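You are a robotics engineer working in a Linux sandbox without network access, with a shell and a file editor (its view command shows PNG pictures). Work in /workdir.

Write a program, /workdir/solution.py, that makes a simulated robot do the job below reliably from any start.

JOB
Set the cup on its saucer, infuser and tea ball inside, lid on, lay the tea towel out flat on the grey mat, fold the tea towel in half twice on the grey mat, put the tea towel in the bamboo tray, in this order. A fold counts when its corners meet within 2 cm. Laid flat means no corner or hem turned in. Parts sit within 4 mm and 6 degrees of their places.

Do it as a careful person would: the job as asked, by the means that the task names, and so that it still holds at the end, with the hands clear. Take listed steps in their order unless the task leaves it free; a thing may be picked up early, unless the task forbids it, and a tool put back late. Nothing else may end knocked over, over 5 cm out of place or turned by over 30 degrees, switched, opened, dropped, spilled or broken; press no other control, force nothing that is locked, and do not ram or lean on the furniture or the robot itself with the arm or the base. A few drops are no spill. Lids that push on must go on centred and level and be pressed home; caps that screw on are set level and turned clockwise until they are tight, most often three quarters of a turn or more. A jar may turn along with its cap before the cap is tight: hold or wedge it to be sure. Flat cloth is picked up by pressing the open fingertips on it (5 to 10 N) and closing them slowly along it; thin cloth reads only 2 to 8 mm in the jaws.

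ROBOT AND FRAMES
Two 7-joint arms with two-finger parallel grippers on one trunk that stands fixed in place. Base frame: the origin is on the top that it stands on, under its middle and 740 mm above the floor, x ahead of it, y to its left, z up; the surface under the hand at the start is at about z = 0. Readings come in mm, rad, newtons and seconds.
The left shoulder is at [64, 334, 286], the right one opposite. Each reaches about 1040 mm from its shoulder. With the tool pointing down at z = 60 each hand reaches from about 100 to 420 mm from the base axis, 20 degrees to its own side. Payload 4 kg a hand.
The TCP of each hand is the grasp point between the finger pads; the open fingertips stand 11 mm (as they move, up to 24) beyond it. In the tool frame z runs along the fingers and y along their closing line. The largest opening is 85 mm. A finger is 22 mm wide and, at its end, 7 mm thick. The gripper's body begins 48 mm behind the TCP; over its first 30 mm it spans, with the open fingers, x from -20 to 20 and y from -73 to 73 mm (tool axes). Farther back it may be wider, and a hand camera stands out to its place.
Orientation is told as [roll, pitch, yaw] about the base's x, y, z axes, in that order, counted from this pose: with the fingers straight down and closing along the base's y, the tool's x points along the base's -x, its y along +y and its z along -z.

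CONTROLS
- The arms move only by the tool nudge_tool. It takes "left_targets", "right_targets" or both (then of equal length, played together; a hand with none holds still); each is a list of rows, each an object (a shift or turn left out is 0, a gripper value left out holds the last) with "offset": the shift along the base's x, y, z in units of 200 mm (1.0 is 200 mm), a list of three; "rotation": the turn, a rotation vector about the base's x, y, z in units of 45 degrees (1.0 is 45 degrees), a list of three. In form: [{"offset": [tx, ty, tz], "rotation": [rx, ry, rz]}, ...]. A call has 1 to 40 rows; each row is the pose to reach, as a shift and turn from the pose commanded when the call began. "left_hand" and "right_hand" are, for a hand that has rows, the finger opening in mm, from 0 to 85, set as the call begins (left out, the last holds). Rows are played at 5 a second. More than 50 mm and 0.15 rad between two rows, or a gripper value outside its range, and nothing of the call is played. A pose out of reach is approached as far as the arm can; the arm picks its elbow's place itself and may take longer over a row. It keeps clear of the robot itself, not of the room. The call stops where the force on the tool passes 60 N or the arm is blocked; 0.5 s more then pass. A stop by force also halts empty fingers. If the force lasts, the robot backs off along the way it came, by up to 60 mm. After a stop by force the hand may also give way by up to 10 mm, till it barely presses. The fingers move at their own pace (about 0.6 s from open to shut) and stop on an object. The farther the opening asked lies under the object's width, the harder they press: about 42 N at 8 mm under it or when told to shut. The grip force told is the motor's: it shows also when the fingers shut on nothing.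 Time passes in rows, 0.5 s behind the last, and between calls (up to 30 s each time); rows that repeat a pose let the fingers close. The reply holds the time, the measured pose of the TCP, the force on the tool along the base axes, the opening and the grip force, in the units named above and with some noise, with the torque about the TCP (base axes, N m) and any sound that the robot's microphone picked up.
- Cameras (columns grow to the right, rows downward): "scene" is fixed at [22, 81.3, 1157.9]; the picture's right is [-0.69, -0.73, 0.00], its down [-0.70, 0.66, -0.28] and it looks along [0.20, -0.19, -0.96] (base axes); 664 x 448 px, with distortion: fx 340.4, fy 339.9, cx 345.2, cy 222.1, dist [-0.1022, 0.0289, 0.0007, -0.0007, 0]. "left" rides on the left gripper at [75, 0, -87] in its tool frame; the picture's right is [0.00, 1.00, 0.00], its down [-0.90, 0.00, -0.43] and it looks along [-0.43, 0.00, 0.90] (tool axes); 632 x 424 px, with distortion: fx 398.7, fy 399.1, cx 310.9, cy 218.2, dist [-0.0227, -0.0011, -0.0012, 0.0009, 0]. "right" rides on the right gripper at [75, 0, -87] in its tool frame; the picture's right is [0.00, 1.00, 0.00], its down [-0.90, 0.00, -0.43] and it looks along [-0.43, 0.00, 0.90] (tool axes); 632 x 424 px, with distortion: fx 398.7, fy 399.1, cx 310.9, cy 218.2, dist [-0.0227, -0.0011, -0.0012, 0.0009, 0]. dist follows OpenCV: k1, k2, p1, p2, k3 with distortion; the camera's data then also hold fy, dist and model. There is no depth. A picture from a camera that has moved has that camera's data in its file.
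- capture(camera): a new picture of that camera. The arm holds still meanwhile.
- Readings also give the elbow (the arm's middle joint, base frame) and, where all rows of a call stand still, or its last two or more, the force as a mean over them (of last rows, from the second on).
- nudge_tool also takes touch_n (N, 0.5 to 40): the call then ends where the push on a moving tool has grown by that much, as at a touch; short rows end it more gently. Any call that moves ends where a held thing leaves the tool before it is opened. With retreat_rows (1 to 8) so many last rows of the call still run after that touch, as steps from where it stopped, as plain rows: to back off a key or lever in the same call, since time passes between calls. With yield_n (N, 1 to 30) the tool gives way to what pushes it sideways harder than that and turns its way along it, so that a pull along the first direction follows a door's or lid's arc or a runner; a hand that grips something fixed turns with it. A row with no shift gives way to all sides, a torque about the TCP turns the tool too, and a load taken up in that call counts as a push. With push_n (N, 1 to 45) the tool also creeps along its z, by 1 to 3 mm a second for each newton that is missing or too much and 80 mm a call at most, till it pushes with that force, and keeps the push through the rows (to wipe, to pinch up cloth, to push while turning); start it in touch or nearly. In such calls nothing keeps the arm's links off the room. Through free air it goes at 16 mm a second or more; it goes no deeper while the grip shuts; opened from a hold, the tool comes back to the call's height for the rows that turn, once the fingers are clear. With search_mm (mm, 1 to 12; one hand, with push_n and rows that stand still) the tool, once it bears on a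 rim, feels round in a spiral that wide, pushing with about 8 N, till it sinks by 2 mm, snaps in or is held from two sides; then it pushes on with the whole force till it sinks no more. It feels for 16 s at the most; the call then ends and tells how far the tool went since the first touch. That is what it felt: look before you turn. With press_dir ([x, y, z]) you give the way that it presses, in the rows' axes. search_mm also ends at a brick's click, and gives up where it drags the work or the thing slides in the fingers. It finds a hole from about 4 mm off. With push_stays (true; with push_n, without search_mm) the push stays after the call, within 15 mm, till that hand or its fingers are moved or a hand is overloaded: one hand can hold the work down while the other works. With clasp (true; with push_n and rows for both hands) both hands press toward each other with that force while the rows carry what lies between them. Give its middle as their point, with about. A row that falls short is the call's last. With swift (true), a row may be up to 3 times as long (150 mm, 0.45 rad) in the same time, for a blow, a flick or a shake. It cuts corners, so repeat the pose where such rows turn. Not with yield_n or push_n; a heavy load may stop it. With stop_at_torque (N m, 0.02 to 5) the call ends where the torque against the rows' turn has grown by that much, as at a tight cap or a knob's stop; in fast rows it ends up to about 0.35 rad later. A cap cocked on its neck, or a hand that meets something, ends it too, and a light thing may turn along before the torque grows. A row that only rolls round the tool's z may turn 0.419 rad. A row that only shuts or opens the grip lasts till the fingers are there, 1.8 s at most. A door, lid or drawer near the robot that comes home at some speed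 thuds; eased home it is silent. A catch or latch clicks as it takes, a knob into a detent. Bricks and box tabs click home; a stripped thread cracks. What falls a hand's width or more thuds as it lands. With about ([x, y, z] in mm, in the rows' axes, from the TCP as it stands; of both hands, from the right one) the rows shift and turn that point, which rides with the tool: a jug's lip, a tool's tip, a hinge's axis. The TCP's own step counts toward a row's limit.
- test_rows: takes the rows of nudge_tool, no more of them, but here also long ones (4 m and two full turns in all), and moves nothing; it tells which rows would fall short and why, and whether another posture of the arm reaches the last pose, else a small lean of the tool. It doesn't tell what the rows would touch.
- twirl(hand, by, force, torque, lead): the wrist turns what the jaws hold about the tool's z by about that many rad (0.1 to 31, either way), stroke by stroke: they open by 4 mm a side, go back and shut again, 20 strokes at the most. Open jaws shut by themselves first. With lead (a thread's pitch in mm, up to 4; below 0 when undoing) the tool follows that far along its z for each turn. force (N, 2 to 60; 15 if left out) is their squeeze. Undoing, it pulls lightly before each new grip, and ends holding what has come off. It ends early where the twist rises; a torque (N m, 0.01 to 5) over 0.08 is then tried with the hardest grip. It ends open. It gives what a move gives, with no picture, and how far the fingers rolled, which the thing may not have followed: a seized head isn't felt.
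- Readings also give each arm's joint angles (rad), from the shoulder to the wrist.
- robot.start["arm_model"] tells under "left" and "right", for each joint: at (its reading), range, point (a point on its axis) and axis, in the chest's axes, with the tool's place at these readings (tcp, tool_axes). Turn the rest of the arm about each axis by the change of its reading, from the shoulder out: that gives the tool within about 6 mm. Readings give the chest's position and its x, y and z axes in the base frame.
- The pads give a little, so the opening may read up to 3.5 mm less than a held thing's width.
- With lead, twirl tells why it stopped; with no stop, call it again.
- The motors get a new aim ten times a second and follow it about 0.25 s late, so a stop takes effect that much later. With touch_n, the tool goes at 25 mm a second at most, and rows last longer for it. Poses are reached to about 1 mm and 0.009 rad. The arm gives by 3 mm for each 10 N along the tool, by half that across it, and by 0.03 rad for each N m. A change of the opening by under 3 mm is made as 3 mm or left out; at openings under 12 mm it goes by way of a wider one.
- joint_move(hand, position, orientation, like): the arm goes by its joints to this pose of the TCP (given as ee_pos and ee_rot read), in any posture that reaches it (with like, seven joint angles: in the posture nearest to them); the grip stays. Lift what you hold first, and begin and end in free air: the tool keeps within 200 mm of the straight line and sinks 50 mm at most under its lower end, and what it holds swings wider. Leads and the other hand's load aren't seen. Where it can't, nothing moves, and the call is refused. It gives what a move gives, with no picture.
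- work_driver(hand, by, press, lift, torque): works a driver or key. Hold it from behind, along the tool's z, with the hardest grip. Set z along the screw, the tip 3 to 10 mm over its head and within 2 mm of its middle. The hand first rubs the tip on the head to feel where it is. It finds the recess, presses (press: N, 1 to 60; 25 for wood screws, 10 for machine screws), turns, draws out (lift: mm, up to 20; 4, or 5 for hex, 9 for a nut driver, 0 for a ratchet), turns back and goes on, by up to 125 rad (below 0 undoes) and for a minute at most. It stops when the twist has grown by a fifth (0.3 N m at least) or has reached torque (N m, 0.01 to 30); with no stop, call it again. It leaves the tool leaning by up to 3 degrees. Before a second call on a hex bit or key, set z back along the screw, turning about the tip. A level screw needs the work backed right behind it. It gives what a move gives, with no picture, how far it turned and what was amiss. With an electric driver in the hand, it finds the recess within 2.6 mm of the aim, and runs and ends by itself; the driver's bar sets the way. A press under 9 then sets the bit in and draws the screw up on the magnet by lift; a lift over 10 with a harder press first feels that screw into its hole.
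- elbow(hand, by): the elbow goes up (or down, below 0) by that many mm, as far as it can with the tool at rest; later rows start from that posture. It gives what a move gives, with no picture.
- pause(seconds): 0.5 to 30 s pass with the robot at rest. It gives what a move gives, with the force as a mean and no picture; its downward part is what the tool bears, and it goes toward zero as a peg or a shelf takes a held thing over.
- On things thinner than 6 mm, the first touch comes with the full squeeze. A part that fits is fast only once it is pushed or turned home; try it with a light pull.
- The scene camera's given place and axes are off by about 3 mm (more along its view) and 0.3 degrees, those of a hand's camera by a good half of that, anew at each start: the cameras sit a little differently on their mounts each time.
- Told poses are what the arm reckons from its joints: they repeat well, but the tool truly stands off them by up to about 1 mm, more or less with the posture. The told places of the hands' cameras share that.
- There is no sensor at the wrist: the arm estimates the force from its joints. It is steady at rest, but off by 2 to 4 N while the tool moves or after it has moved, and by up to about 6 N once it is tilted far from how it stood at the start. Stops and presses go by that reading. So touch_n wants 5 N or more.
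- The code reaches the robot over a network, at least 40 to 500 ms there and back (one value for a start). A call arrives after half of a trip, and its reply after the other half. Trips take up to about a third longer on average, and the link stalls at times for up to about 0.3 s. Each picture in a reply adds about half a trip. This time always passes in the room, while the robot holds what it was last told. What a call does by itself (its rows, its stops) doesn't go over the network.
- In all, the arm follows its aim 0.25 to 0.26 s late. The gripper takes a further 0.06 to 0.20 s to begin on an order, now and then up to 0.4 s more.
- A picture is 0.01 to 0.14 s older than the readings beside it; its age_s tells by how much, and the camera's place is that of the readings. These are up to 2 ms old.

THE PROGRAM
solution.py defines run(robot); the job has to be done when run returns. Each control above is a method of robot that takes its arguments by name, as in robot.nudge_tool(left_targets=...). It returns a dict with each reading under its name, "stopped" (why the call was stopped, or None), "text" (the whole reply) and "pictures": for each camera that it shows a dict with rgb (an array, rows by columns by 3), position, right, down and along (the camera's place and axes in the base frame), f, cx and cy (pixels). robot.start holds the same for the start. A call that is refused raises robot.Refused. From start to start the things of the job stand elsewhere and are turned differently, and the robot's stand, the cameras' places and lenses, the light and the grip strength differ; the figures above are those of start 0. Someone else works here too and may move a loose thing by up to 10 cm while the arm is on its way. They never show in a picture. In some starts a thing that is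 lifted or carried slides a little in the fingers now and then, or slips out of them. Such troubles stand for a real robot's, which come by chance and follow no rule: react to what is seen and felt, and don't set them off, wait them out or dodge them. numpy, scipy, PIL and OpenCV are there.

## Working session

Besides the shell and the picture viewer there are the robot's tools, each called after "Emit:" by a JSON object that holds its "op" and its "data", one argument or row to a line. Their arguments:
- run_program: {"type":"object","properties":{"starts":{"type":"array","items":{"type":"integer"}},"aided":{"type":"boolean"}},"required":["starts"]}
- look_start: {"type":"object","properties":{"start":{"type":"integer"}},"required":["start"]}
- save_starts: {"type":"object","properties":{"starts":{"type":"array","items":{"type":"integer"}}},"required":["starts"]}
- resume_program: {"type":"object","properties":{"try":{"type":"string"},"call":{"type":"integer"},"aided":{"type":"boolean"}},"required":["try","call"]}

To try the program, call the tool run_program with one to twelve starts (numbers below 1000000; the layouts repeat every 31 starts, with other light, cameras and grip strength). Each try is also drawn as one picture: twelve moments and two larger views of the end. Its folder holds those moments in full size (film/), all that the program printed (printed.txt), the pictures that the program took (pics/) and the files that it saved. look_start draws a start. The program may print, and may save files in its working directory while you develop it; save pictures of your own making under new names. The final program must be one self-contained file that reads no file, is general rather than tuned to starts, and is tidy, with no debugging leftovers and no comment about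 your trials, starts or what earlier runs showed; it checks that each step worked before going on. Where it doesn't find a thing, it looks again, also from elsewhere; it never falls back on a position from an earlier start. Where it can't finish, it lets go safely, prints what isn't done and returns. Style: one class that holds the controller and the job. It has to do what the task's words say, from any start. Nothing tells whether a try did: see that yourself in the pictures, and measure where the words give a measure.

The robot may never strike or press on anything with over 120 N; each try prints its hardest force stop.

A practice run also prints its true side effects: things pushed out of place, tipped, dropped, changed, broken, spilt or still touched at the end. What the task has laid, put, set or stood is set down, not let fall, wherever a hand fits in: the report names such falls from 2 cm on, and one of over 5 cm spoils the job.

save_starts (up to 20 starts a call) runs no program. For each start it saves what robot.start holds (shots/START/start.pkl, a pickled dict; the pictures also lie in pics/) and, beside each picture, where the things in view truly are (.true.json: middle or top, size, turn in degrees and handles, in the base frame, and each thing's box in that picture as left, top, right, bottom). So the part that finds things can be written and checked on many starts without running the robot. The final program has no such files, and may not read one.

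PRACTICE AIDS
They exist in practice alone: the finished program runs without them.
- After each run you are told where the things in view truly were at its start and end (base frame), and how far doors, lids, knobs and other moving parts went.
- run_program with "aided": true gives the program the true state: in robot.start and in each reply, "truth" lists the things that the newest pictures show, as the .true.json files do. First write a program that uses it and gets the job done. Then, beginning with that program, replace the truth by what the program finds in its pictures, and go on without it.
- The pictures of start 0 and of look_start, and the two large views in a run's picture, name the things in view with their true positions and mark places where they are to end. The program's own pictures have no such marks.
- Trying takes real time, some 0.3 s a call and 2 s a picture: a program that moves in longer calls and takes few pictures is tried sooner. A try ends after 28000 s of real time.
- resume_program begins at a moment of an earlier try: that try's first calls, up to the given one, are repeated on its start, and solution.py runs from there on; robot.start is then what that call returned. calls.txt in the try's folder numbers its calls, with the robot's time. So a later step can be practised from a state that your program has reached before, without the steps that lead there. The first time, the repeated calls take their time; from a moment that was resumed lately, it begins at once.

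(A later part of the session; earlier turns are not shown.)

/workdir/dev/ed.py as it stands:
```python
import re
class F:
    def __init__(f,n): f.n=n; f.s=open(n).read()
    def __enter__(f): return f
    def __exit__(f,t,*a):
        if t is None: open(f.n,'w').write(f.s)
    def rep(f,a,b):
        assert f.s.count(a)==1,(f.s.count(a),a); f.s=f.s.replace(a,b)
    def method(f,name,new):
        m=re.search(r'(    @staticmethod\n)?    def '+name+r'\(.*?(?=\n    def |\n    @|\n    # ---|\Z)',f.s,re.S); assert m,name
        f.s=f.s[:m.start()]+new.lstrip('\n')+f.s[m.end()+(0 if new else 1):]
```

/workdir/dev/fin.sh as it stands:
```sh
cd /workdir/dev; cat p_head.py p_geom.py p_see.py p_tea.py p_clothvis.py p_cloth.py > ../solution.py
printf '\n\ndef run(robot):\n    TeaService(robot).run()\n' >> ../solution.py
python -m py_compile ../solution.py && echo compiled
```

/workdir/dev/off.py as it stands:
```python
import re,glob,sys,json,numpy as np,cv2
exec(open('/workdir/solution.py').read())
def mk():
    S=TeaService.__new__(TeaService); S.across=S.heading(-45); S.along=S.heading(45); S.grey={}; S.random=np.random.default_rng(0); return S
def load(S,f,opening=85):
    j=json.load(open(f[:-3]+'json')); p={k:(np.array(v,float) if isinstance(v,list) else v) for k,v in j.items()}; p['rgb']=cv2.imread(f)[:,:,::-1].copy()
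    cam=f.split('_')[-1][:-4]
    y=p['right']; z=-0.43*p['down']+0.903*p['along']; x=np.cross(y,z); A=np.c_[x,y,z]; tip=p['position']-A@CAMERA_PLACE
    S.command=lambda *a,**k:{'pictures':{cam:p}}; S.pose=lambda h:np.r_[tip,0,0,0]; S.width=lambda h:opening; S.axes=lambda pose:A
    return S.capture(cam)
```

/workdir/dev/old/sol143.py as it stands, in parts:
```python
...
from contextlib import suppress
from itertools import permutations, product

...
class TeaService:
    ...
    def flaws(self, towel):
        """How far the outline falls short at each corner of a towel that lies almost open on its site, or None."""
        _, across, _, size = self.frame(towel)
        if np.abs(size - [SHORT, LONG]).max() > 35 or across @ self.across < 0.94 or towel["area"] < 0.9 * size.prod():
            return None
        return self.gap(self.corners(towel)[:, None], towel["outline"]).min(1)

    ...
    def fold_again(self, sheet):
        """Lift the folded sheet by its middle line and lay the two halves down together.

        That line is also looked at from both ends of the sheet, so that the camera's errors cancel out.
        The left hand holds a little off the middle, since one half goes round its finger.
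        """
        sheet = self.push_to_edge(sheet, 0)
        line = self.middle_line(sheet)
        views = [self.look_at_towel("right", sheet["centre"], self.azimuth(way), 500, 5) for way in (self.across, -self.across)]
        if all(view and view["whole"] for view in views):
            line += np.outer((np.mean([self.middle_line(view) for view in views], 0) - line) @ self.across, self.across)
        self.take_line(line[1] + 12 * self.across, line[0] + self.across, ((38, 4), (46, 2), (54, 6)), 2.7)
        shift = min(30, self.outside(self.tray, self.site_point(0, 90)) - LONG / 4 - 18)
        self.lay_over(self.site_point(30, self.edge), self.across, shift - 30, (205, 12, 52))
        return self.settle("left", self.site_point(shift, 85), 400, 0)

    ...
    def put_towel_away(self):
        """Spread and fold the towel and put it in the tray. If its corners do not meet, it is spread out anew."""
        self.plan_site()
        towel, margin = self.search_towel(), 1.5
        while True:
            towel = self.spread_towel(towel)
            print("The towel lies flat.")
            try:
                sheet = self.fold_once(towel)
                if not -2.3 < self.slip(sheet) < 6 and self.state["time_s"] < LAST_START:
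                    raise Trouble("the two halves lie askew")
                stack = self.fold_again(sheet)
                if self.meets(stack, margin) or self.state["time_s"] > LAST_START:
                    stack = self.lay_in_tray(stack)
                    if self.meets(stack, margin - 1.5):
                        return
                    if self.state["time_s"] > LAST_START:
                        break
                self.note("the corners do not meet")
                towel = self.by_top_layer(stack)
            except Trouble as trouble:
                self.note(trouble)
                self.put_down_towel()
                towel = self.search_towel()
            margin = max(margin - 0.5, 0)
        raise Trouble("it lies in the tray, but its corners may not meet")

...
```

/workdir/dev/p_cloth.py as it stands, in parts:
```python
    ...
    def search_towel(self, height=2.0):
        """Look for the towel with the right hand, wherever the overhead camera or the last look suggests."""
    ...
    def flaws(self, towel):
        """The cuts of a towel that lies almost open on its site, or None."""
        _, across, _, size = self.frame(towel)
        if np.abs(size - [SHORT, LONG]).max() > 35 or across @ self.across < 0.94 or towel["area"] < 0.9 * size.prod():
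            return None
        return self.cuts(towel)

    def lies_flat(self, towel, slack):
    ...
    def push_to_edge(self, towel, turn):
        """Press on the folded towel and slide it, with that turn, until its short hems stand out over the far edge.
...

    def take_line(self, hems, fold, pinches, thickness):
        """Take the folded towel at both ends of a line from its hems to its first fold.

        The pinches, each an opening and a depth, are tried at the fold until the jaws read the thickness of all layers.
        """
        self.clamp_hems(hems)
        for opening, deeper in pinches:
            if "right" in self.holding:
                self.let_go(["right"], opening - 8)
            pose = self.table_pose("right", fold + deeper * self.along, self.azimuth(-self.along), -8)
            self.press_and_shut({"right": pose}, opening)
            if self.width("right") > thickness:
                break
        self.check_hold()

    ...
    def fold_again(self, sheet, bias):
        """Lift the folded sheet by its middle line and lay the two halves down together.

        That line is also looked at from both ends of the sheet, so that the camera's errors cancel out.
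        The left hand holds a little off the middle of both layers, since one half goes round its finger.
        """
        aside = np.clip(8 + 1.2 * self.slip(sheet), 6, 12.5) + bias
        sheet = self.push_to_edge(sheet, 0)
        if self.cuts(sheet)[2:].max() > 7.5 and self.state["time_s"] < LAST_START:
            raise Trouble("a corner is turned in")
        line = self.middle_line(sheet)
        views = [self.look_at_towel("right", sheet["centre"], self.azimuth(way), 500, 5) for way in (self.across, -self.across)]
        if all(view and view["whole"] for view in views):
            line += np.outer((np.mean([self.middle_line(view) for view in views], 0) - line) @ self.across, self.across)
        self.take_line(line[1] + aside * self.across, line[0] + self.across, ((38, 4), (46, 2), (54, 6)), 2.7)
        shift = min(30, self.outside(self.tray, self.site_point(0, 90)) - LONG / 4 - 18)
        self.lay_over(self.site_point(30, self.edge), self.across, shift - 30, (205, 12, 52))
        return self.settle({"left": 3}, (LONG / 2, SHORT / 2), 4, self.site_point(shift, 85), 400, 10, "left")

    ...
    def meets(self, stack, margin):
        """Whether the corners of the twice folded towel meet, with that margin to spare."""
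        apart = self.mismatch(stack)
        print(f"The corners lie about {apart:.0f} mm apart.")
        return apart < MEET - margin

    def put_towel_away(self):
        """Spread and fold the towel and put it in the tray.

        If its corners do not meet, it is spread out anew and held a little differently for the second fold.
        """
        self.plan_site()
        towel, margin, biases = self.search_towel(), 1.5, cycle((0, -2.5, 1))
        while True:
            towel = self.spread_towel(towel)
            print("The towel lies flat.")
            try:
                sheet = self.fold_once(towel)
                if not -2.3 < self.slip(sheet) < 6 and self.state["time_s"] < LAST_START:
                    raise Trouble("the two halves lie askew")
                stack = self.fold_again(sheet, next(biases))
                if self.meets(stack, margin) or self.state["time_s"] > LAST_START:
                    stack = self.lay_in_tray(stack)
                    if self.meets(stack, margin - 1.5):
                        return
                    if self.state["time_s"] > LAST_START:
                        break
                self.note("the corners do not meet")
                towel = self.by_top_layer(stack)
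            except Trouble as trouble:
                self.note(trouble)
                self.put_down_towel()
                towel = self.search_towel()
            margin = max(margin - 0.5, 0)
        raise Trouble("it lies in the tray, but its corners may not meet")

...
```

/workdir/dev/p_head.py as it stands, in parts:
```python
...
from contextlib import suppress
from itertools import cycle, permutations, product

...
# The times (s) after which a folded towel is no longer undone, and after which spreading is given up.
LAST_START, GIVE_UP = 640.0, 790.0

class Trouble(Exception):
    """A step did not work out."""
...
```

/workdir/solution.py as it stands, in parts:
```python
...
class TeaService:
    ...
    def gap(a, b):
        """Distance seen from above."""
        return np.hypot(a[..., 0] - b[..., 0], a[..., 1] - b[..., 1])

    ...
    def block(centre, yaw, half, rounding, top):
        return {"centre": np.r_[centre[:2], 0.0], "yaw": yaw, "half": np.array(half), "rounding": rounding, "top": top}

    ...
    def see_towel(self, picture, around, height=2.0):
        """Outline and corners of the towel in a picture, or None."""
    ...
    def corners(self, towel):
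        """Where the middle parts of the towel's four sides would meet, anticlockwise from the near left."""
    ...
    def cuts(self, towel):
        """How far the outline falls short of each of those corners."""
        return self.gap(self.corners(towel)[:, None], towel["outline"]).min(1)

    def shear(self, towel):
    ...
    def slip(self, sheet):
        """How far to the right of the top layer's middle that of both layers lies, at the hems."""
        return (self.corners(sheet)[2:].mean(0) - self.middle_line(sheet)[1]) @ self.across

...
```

View /workdir/dev/o.png

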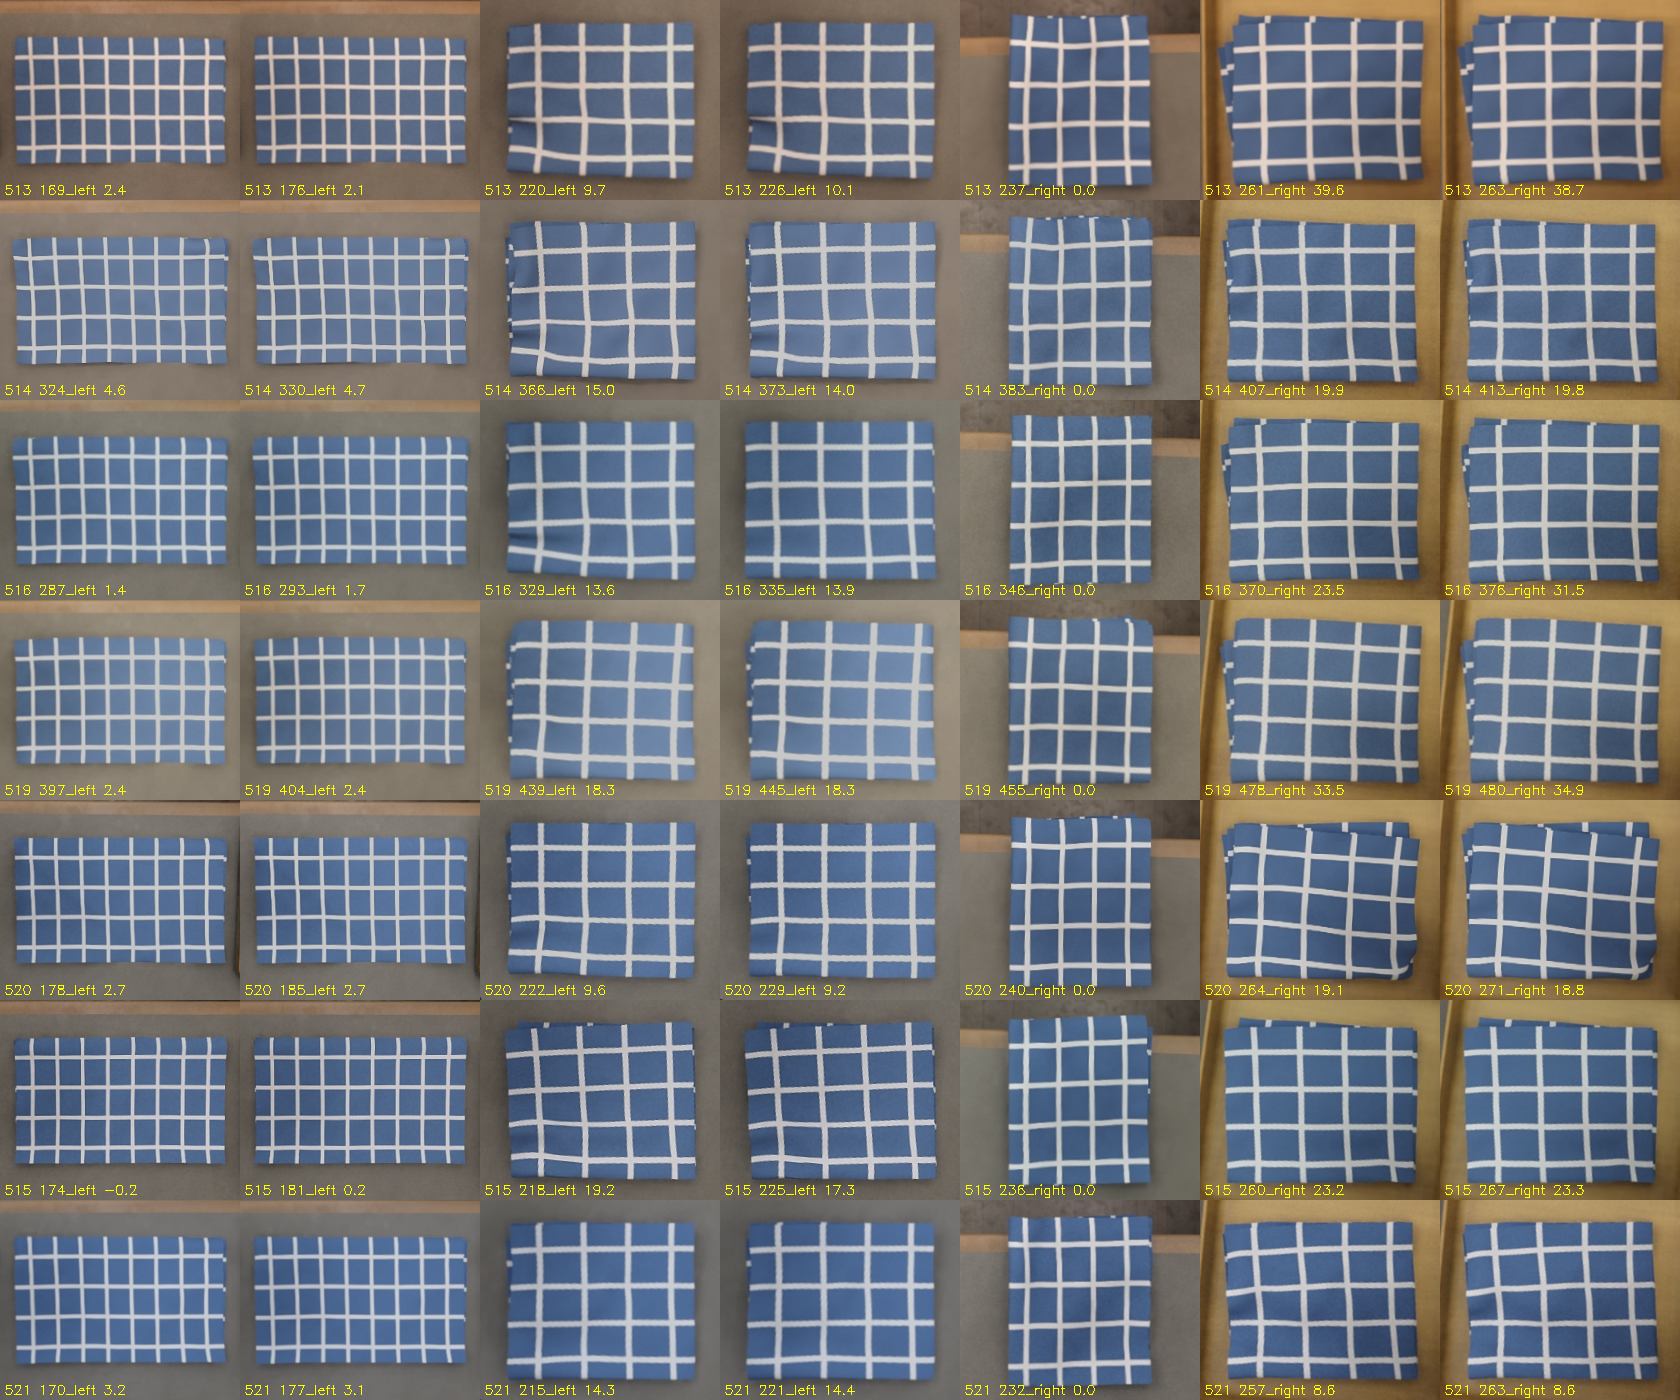

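```bash
cd /workdir/dev; cp old/143/p_cloth.py p_cloth.py; python - <<'E'
from ed import F
with F('p_cloth.py') as f:
    f.rep("""        The left hand holds a little off the middle, since one half goes round its finger.
        \"\"\"
        sheet = self.push_to_edge(sheet, 0)
""","""        The left hand holds a little off the middle, since one half goes round its finger.
        \"\"\"
        aside = np.clip(9 + 2.2 * self.slip(sheet), 8, 12)
        sheet = self.push_to_edge(sheet, 0)
        if self.cuts(sheet)[2:].max() > 7.5 and self.state["time_s"] < LAST_START:
            raise Trouble("a corner is turned in")
""")
    f.rep("line[1] + 12 * self.across,","line[1] + aside * self.across,")
    f.rep("        return self.gap(self.corners(towel)[:, None], towel[\"outline\"]).min(1)\n","        return self.cuts(towel)\n")
    f.rep('''"""How far the outline falls short at each corner of a towel that lies almost open on its site, or None."""''','''"""The cuts of a towel that lies almost open on its site, or None."""''')
    f.rep("towel, margin = self.search_towel(), 1.5","towel, margin = self.search_towel(), 6.0")
    f.rep("if self.meets(stack, margin) or self.state","if self.meets(stack, margin / 4) or self.state")
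    f.rep("if self.meets(stack, margin - 1.5):","if self.meets(stack, margin):")
    f.rep("margin = max(margin - 0.5, 0)","margin = max(margin - 0.7, 2)")
with F('p_head.py') as f:
    f.rep("import cycle, permutations","import permutations")
    f.rep("640.0, 790.0","2400.0, 3200.0")
E
bash fin.sh; diff old/sol143.py ../solution.py; cat > tfinal.py <<'E'
from off import *
import ast,symtable,builtins
s=open('/workdir/solution.py').read(); g={}; exec(s,g)
def walk(tb):
    for sy in tb.get_symbols():
        if sy.is_global() and sy.is_referenced() and sy.get_name() not in g and not hasattr(builtins,sy.get_name()): print('missing',sy.get_name())
    for c in tb.get_children(): walk(c)
walk(symtable.symtable(s,'s','exec'))
print('unknown attrs',set(re.findall(r'self\.(\w+)\(',s))-set(dir(TeaService)))
S=mk(); f='/workdir/runs/144_start521/pics/'; fs=sorted(glob.glob(f+'*.png')); load(S,fs[3]); load(S,fs[4])
def towel(n,h=8):
    p=load(S,f+n+'.png'); return S.see_towel(p,p['position']-p['along']*p['position'][2]/p['along'][2],h)
sheet,stack,tray=towel('177_left'),towel('221_left',10),towel('263_right',14)
f='/workdir/runs/144_start516/pics/'; bad=towel('376_right',14)
S.state={'time_s':300}; S.site=np.array([360.,-170,0]); S.edge=216; S.tray=S.block([622,-334],136,(120,120),14,28)
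S.plan_site=lambda:0; S.search_towel=lambda:sheet; S.spread_towel=lambda t:t; S.fold_once=lambda t:sheet; S.push_to_edge=lambda t,a:t
S.look_at_towel=lambda *a:sheet; S.take_line=lambda *a:print('take_line',a[0].round(),a[1].round()); S.lay_over=lambda *a:0
S.survey_towel=lambda *a:stack; S.stroke_corners=lambda *a:0; outs=[bad,tray]; S.lay_in_tray=lambda t:outs.pop(0)
S.put_towel_away(); print('returned',outs)
E
python tfinal.py; grep -nE "open\(|pickle|imwrite|truth" ../solution.py; ls /workdir
```

```text
compiled
54a55
> LEAST_MATCH = {"saucer": 0.2, "cup": 0.28, "infuser": 0.33, "ball": 0.4, "lid": 0.55}
68c69
< LAST_START, GIVE_UP = 800.0, 990.0
---
> LAST_START, GIVE_UP = 2400.0, 3200.0
467a469
>         A bright part may show no hue where the picture is overexposed.
483c485,486
<         return (seen * self.likeness(inner, part["hue"]) * np.tanh(np.maximum(step, 0) / 0.4)).mean(1)
---
>         glare = part["bright"] * np.clip((inner[..., 2] + picture["grey"][2] - np.log(245)) / 0.05, 0, 0.9)
>         return (seen * np.maximum(self.likeness(inner, part["hue"]), glare) * np.tanh(np.maximum(step, 0) / 0.4)).mean(1)
539,542c542,547
<             for name in missing[:]:
<                 least = 0.2 if name == "saucer" else 0.4
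<                 foot = self.spot_part(picture, name, middle + TRAY_FLOOR * UP, 270, least)
<                 if foot is not None:
---
>             for name in missing[::-1]:
>                 foot = self.spot_part(picture, name, middle + TRAY_FLOOR * UP, 270, LEAST_MATCH[name])
>                 if foot is None:
>                     continue
>                 # The lid, which is found first, has an outline much like the cup's rim.
>                 if name != "cup" or "lid" in missing or self.gap(foot, self.feet["lid"]) > 25:
773a779,782
>     def cuts(self, towel):
>         """How far the outline falls short of each of those corners."""
>         return self.gap(self.corners(towel)[:, None], towel["outline"]).min(1)
> 
1188c1197
<         """How far the outline falls short at each corner of a towel that lies almost open on its site, or None."""
---
>         """The cuts of a towel that lies almost open on its site, or None."""
1192c1201
<         return self.gap(self.corners(towel)[:, None], towel["outline"]).min(1)
---
>         return self.cuts(towel)
1432a1442
>         aside = np.clip(9 + 2.2 * self.slip(sheet), 8, 12)
1433a1444,1445
>         if self.cuts(sheet)[2:].max() > 7.5 and self.state["time_s"] < LAST_START:
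>             raise Trouble("a corner is turned in")
1438c1450
<         self.take_line(line[1] + 12 * self.across, line[0] + self.across, ((38, 4), (46, 2), (54, 6)), 2.7)
---
>         self.take_line(line[1] + aside * self.across, line[0] + self.across, ((38, 4), (46, 2), (54, 6)), 2.7)
1471c1483
<         towel, margin = self.search_towel(), 1.5
---
>         towel, margin = self.search_towel(), 6.0
1480c1492
<                 if self.meets(stack, margin) or self.state["time_s"] > LAST_START:
---
>                 if self.meets(stack, margin / 4) or self.state["time_s"] > LAST_START:
1482c1494
<                     if self.meets(stack, margin - 1.5):
---
>                     if self.meets(stack, margin):
1492c1504
<             margin = max(margin - 0.5, 0)
---
>             margin = max(margin - 0.7, 2)
unknown attrs set()
The towel lies flat.
take_line [471. -62.   0.] [ 342. -180.    0.]
The corners lie about 13 mm apart.
The corners lie about 31 mm apart.
Trying again: the corners do not meet.
The towel lies flat.
take_line [471. -62.   0.] [ 342. -180.    0.]
The corners lie about 13 mm apart.
The corners lie about 5 mm apart.
returned []
__pycache__
dev
pics
runs
shots
solution.py
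start0
```

```bash
python - <<'E'
import numpy as np
C={512:[[583,-229,17],[580,-233,5],[585,-228,8],[585,-229,16]],514:[[605,-238,12],[595,-248,7],[588,-249,8],[599,-245,17]],515:[[594,-225,5],[589,-264,11],[568,-243,7],[595,-228,22]],516:[[579,-233,8],[598,-227,10],[607,-223,7],[586,-246,6]],518:[[578,-245,12],[578,-244,5],[571,-244,5],[582,-246,14]],519:[[606,-253,5],[585,-262,9],[580,-264,11],[610,-254,7]],520:[[576,-152,8],[593,-154,9],[592,-152,7],[584,-152,8]],521:[[573,-232,7],[576,-232,10],[581,-226,10],[583,-231,8]],504:[[587,-235,8],[593,-232,14],[595,-230,11],[596,-233,9]],
500:[[576,-211,14],[577,-218,8],[571,-218,5],[572,-216,14]],501:[[591,-239,13],[591,-245,6],[586,-245,5],[593,-244,20]],502:[[584,-231,5],[593,-228,9],[590,-225,7],[613,-223,8]],503:[[560,-224,6],[564,-222,13],[567,-218,13],[570,-225,8]],505:[[563,-211,8],[570,-209,12],[568,-206,9],[569,-210,8]],506:[[575,-231,7],[580,-229,11],[580,-226,9],[582,-232,8]],508:[[581,-236,11],[583,-240,8],[578,-241,7],[581,-238,13]],509:[[571,-241,5],[582,-257,14],[578,-234,5],[579,-238,5]],510:[[582,-240,12],[582,-244,6],[573,-243,5],[584,-242,13]],511:[[595,-247,13],[599,-250,10],[592,-250,5],[594,-253,23]]}
for k in sorted(C): c=np.array(C[k],float); print(k,round(np.linalg.norm(c[:,None]-c,axis=-1).max(),1),end='; ')
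E
```

```text
500 12.4; 501 16.6; 502 30.2; 503 11.6; 504 9.9; 505 8.3; 506 7.3; 508 7.3; 509 25.0; 510 13.6; 511 18.4; 512 13.0; 514 20.6; 515 39.8; 516 31.2; 518 14.4; 519 31.9; 520 17.1; 521 10.4; 
```

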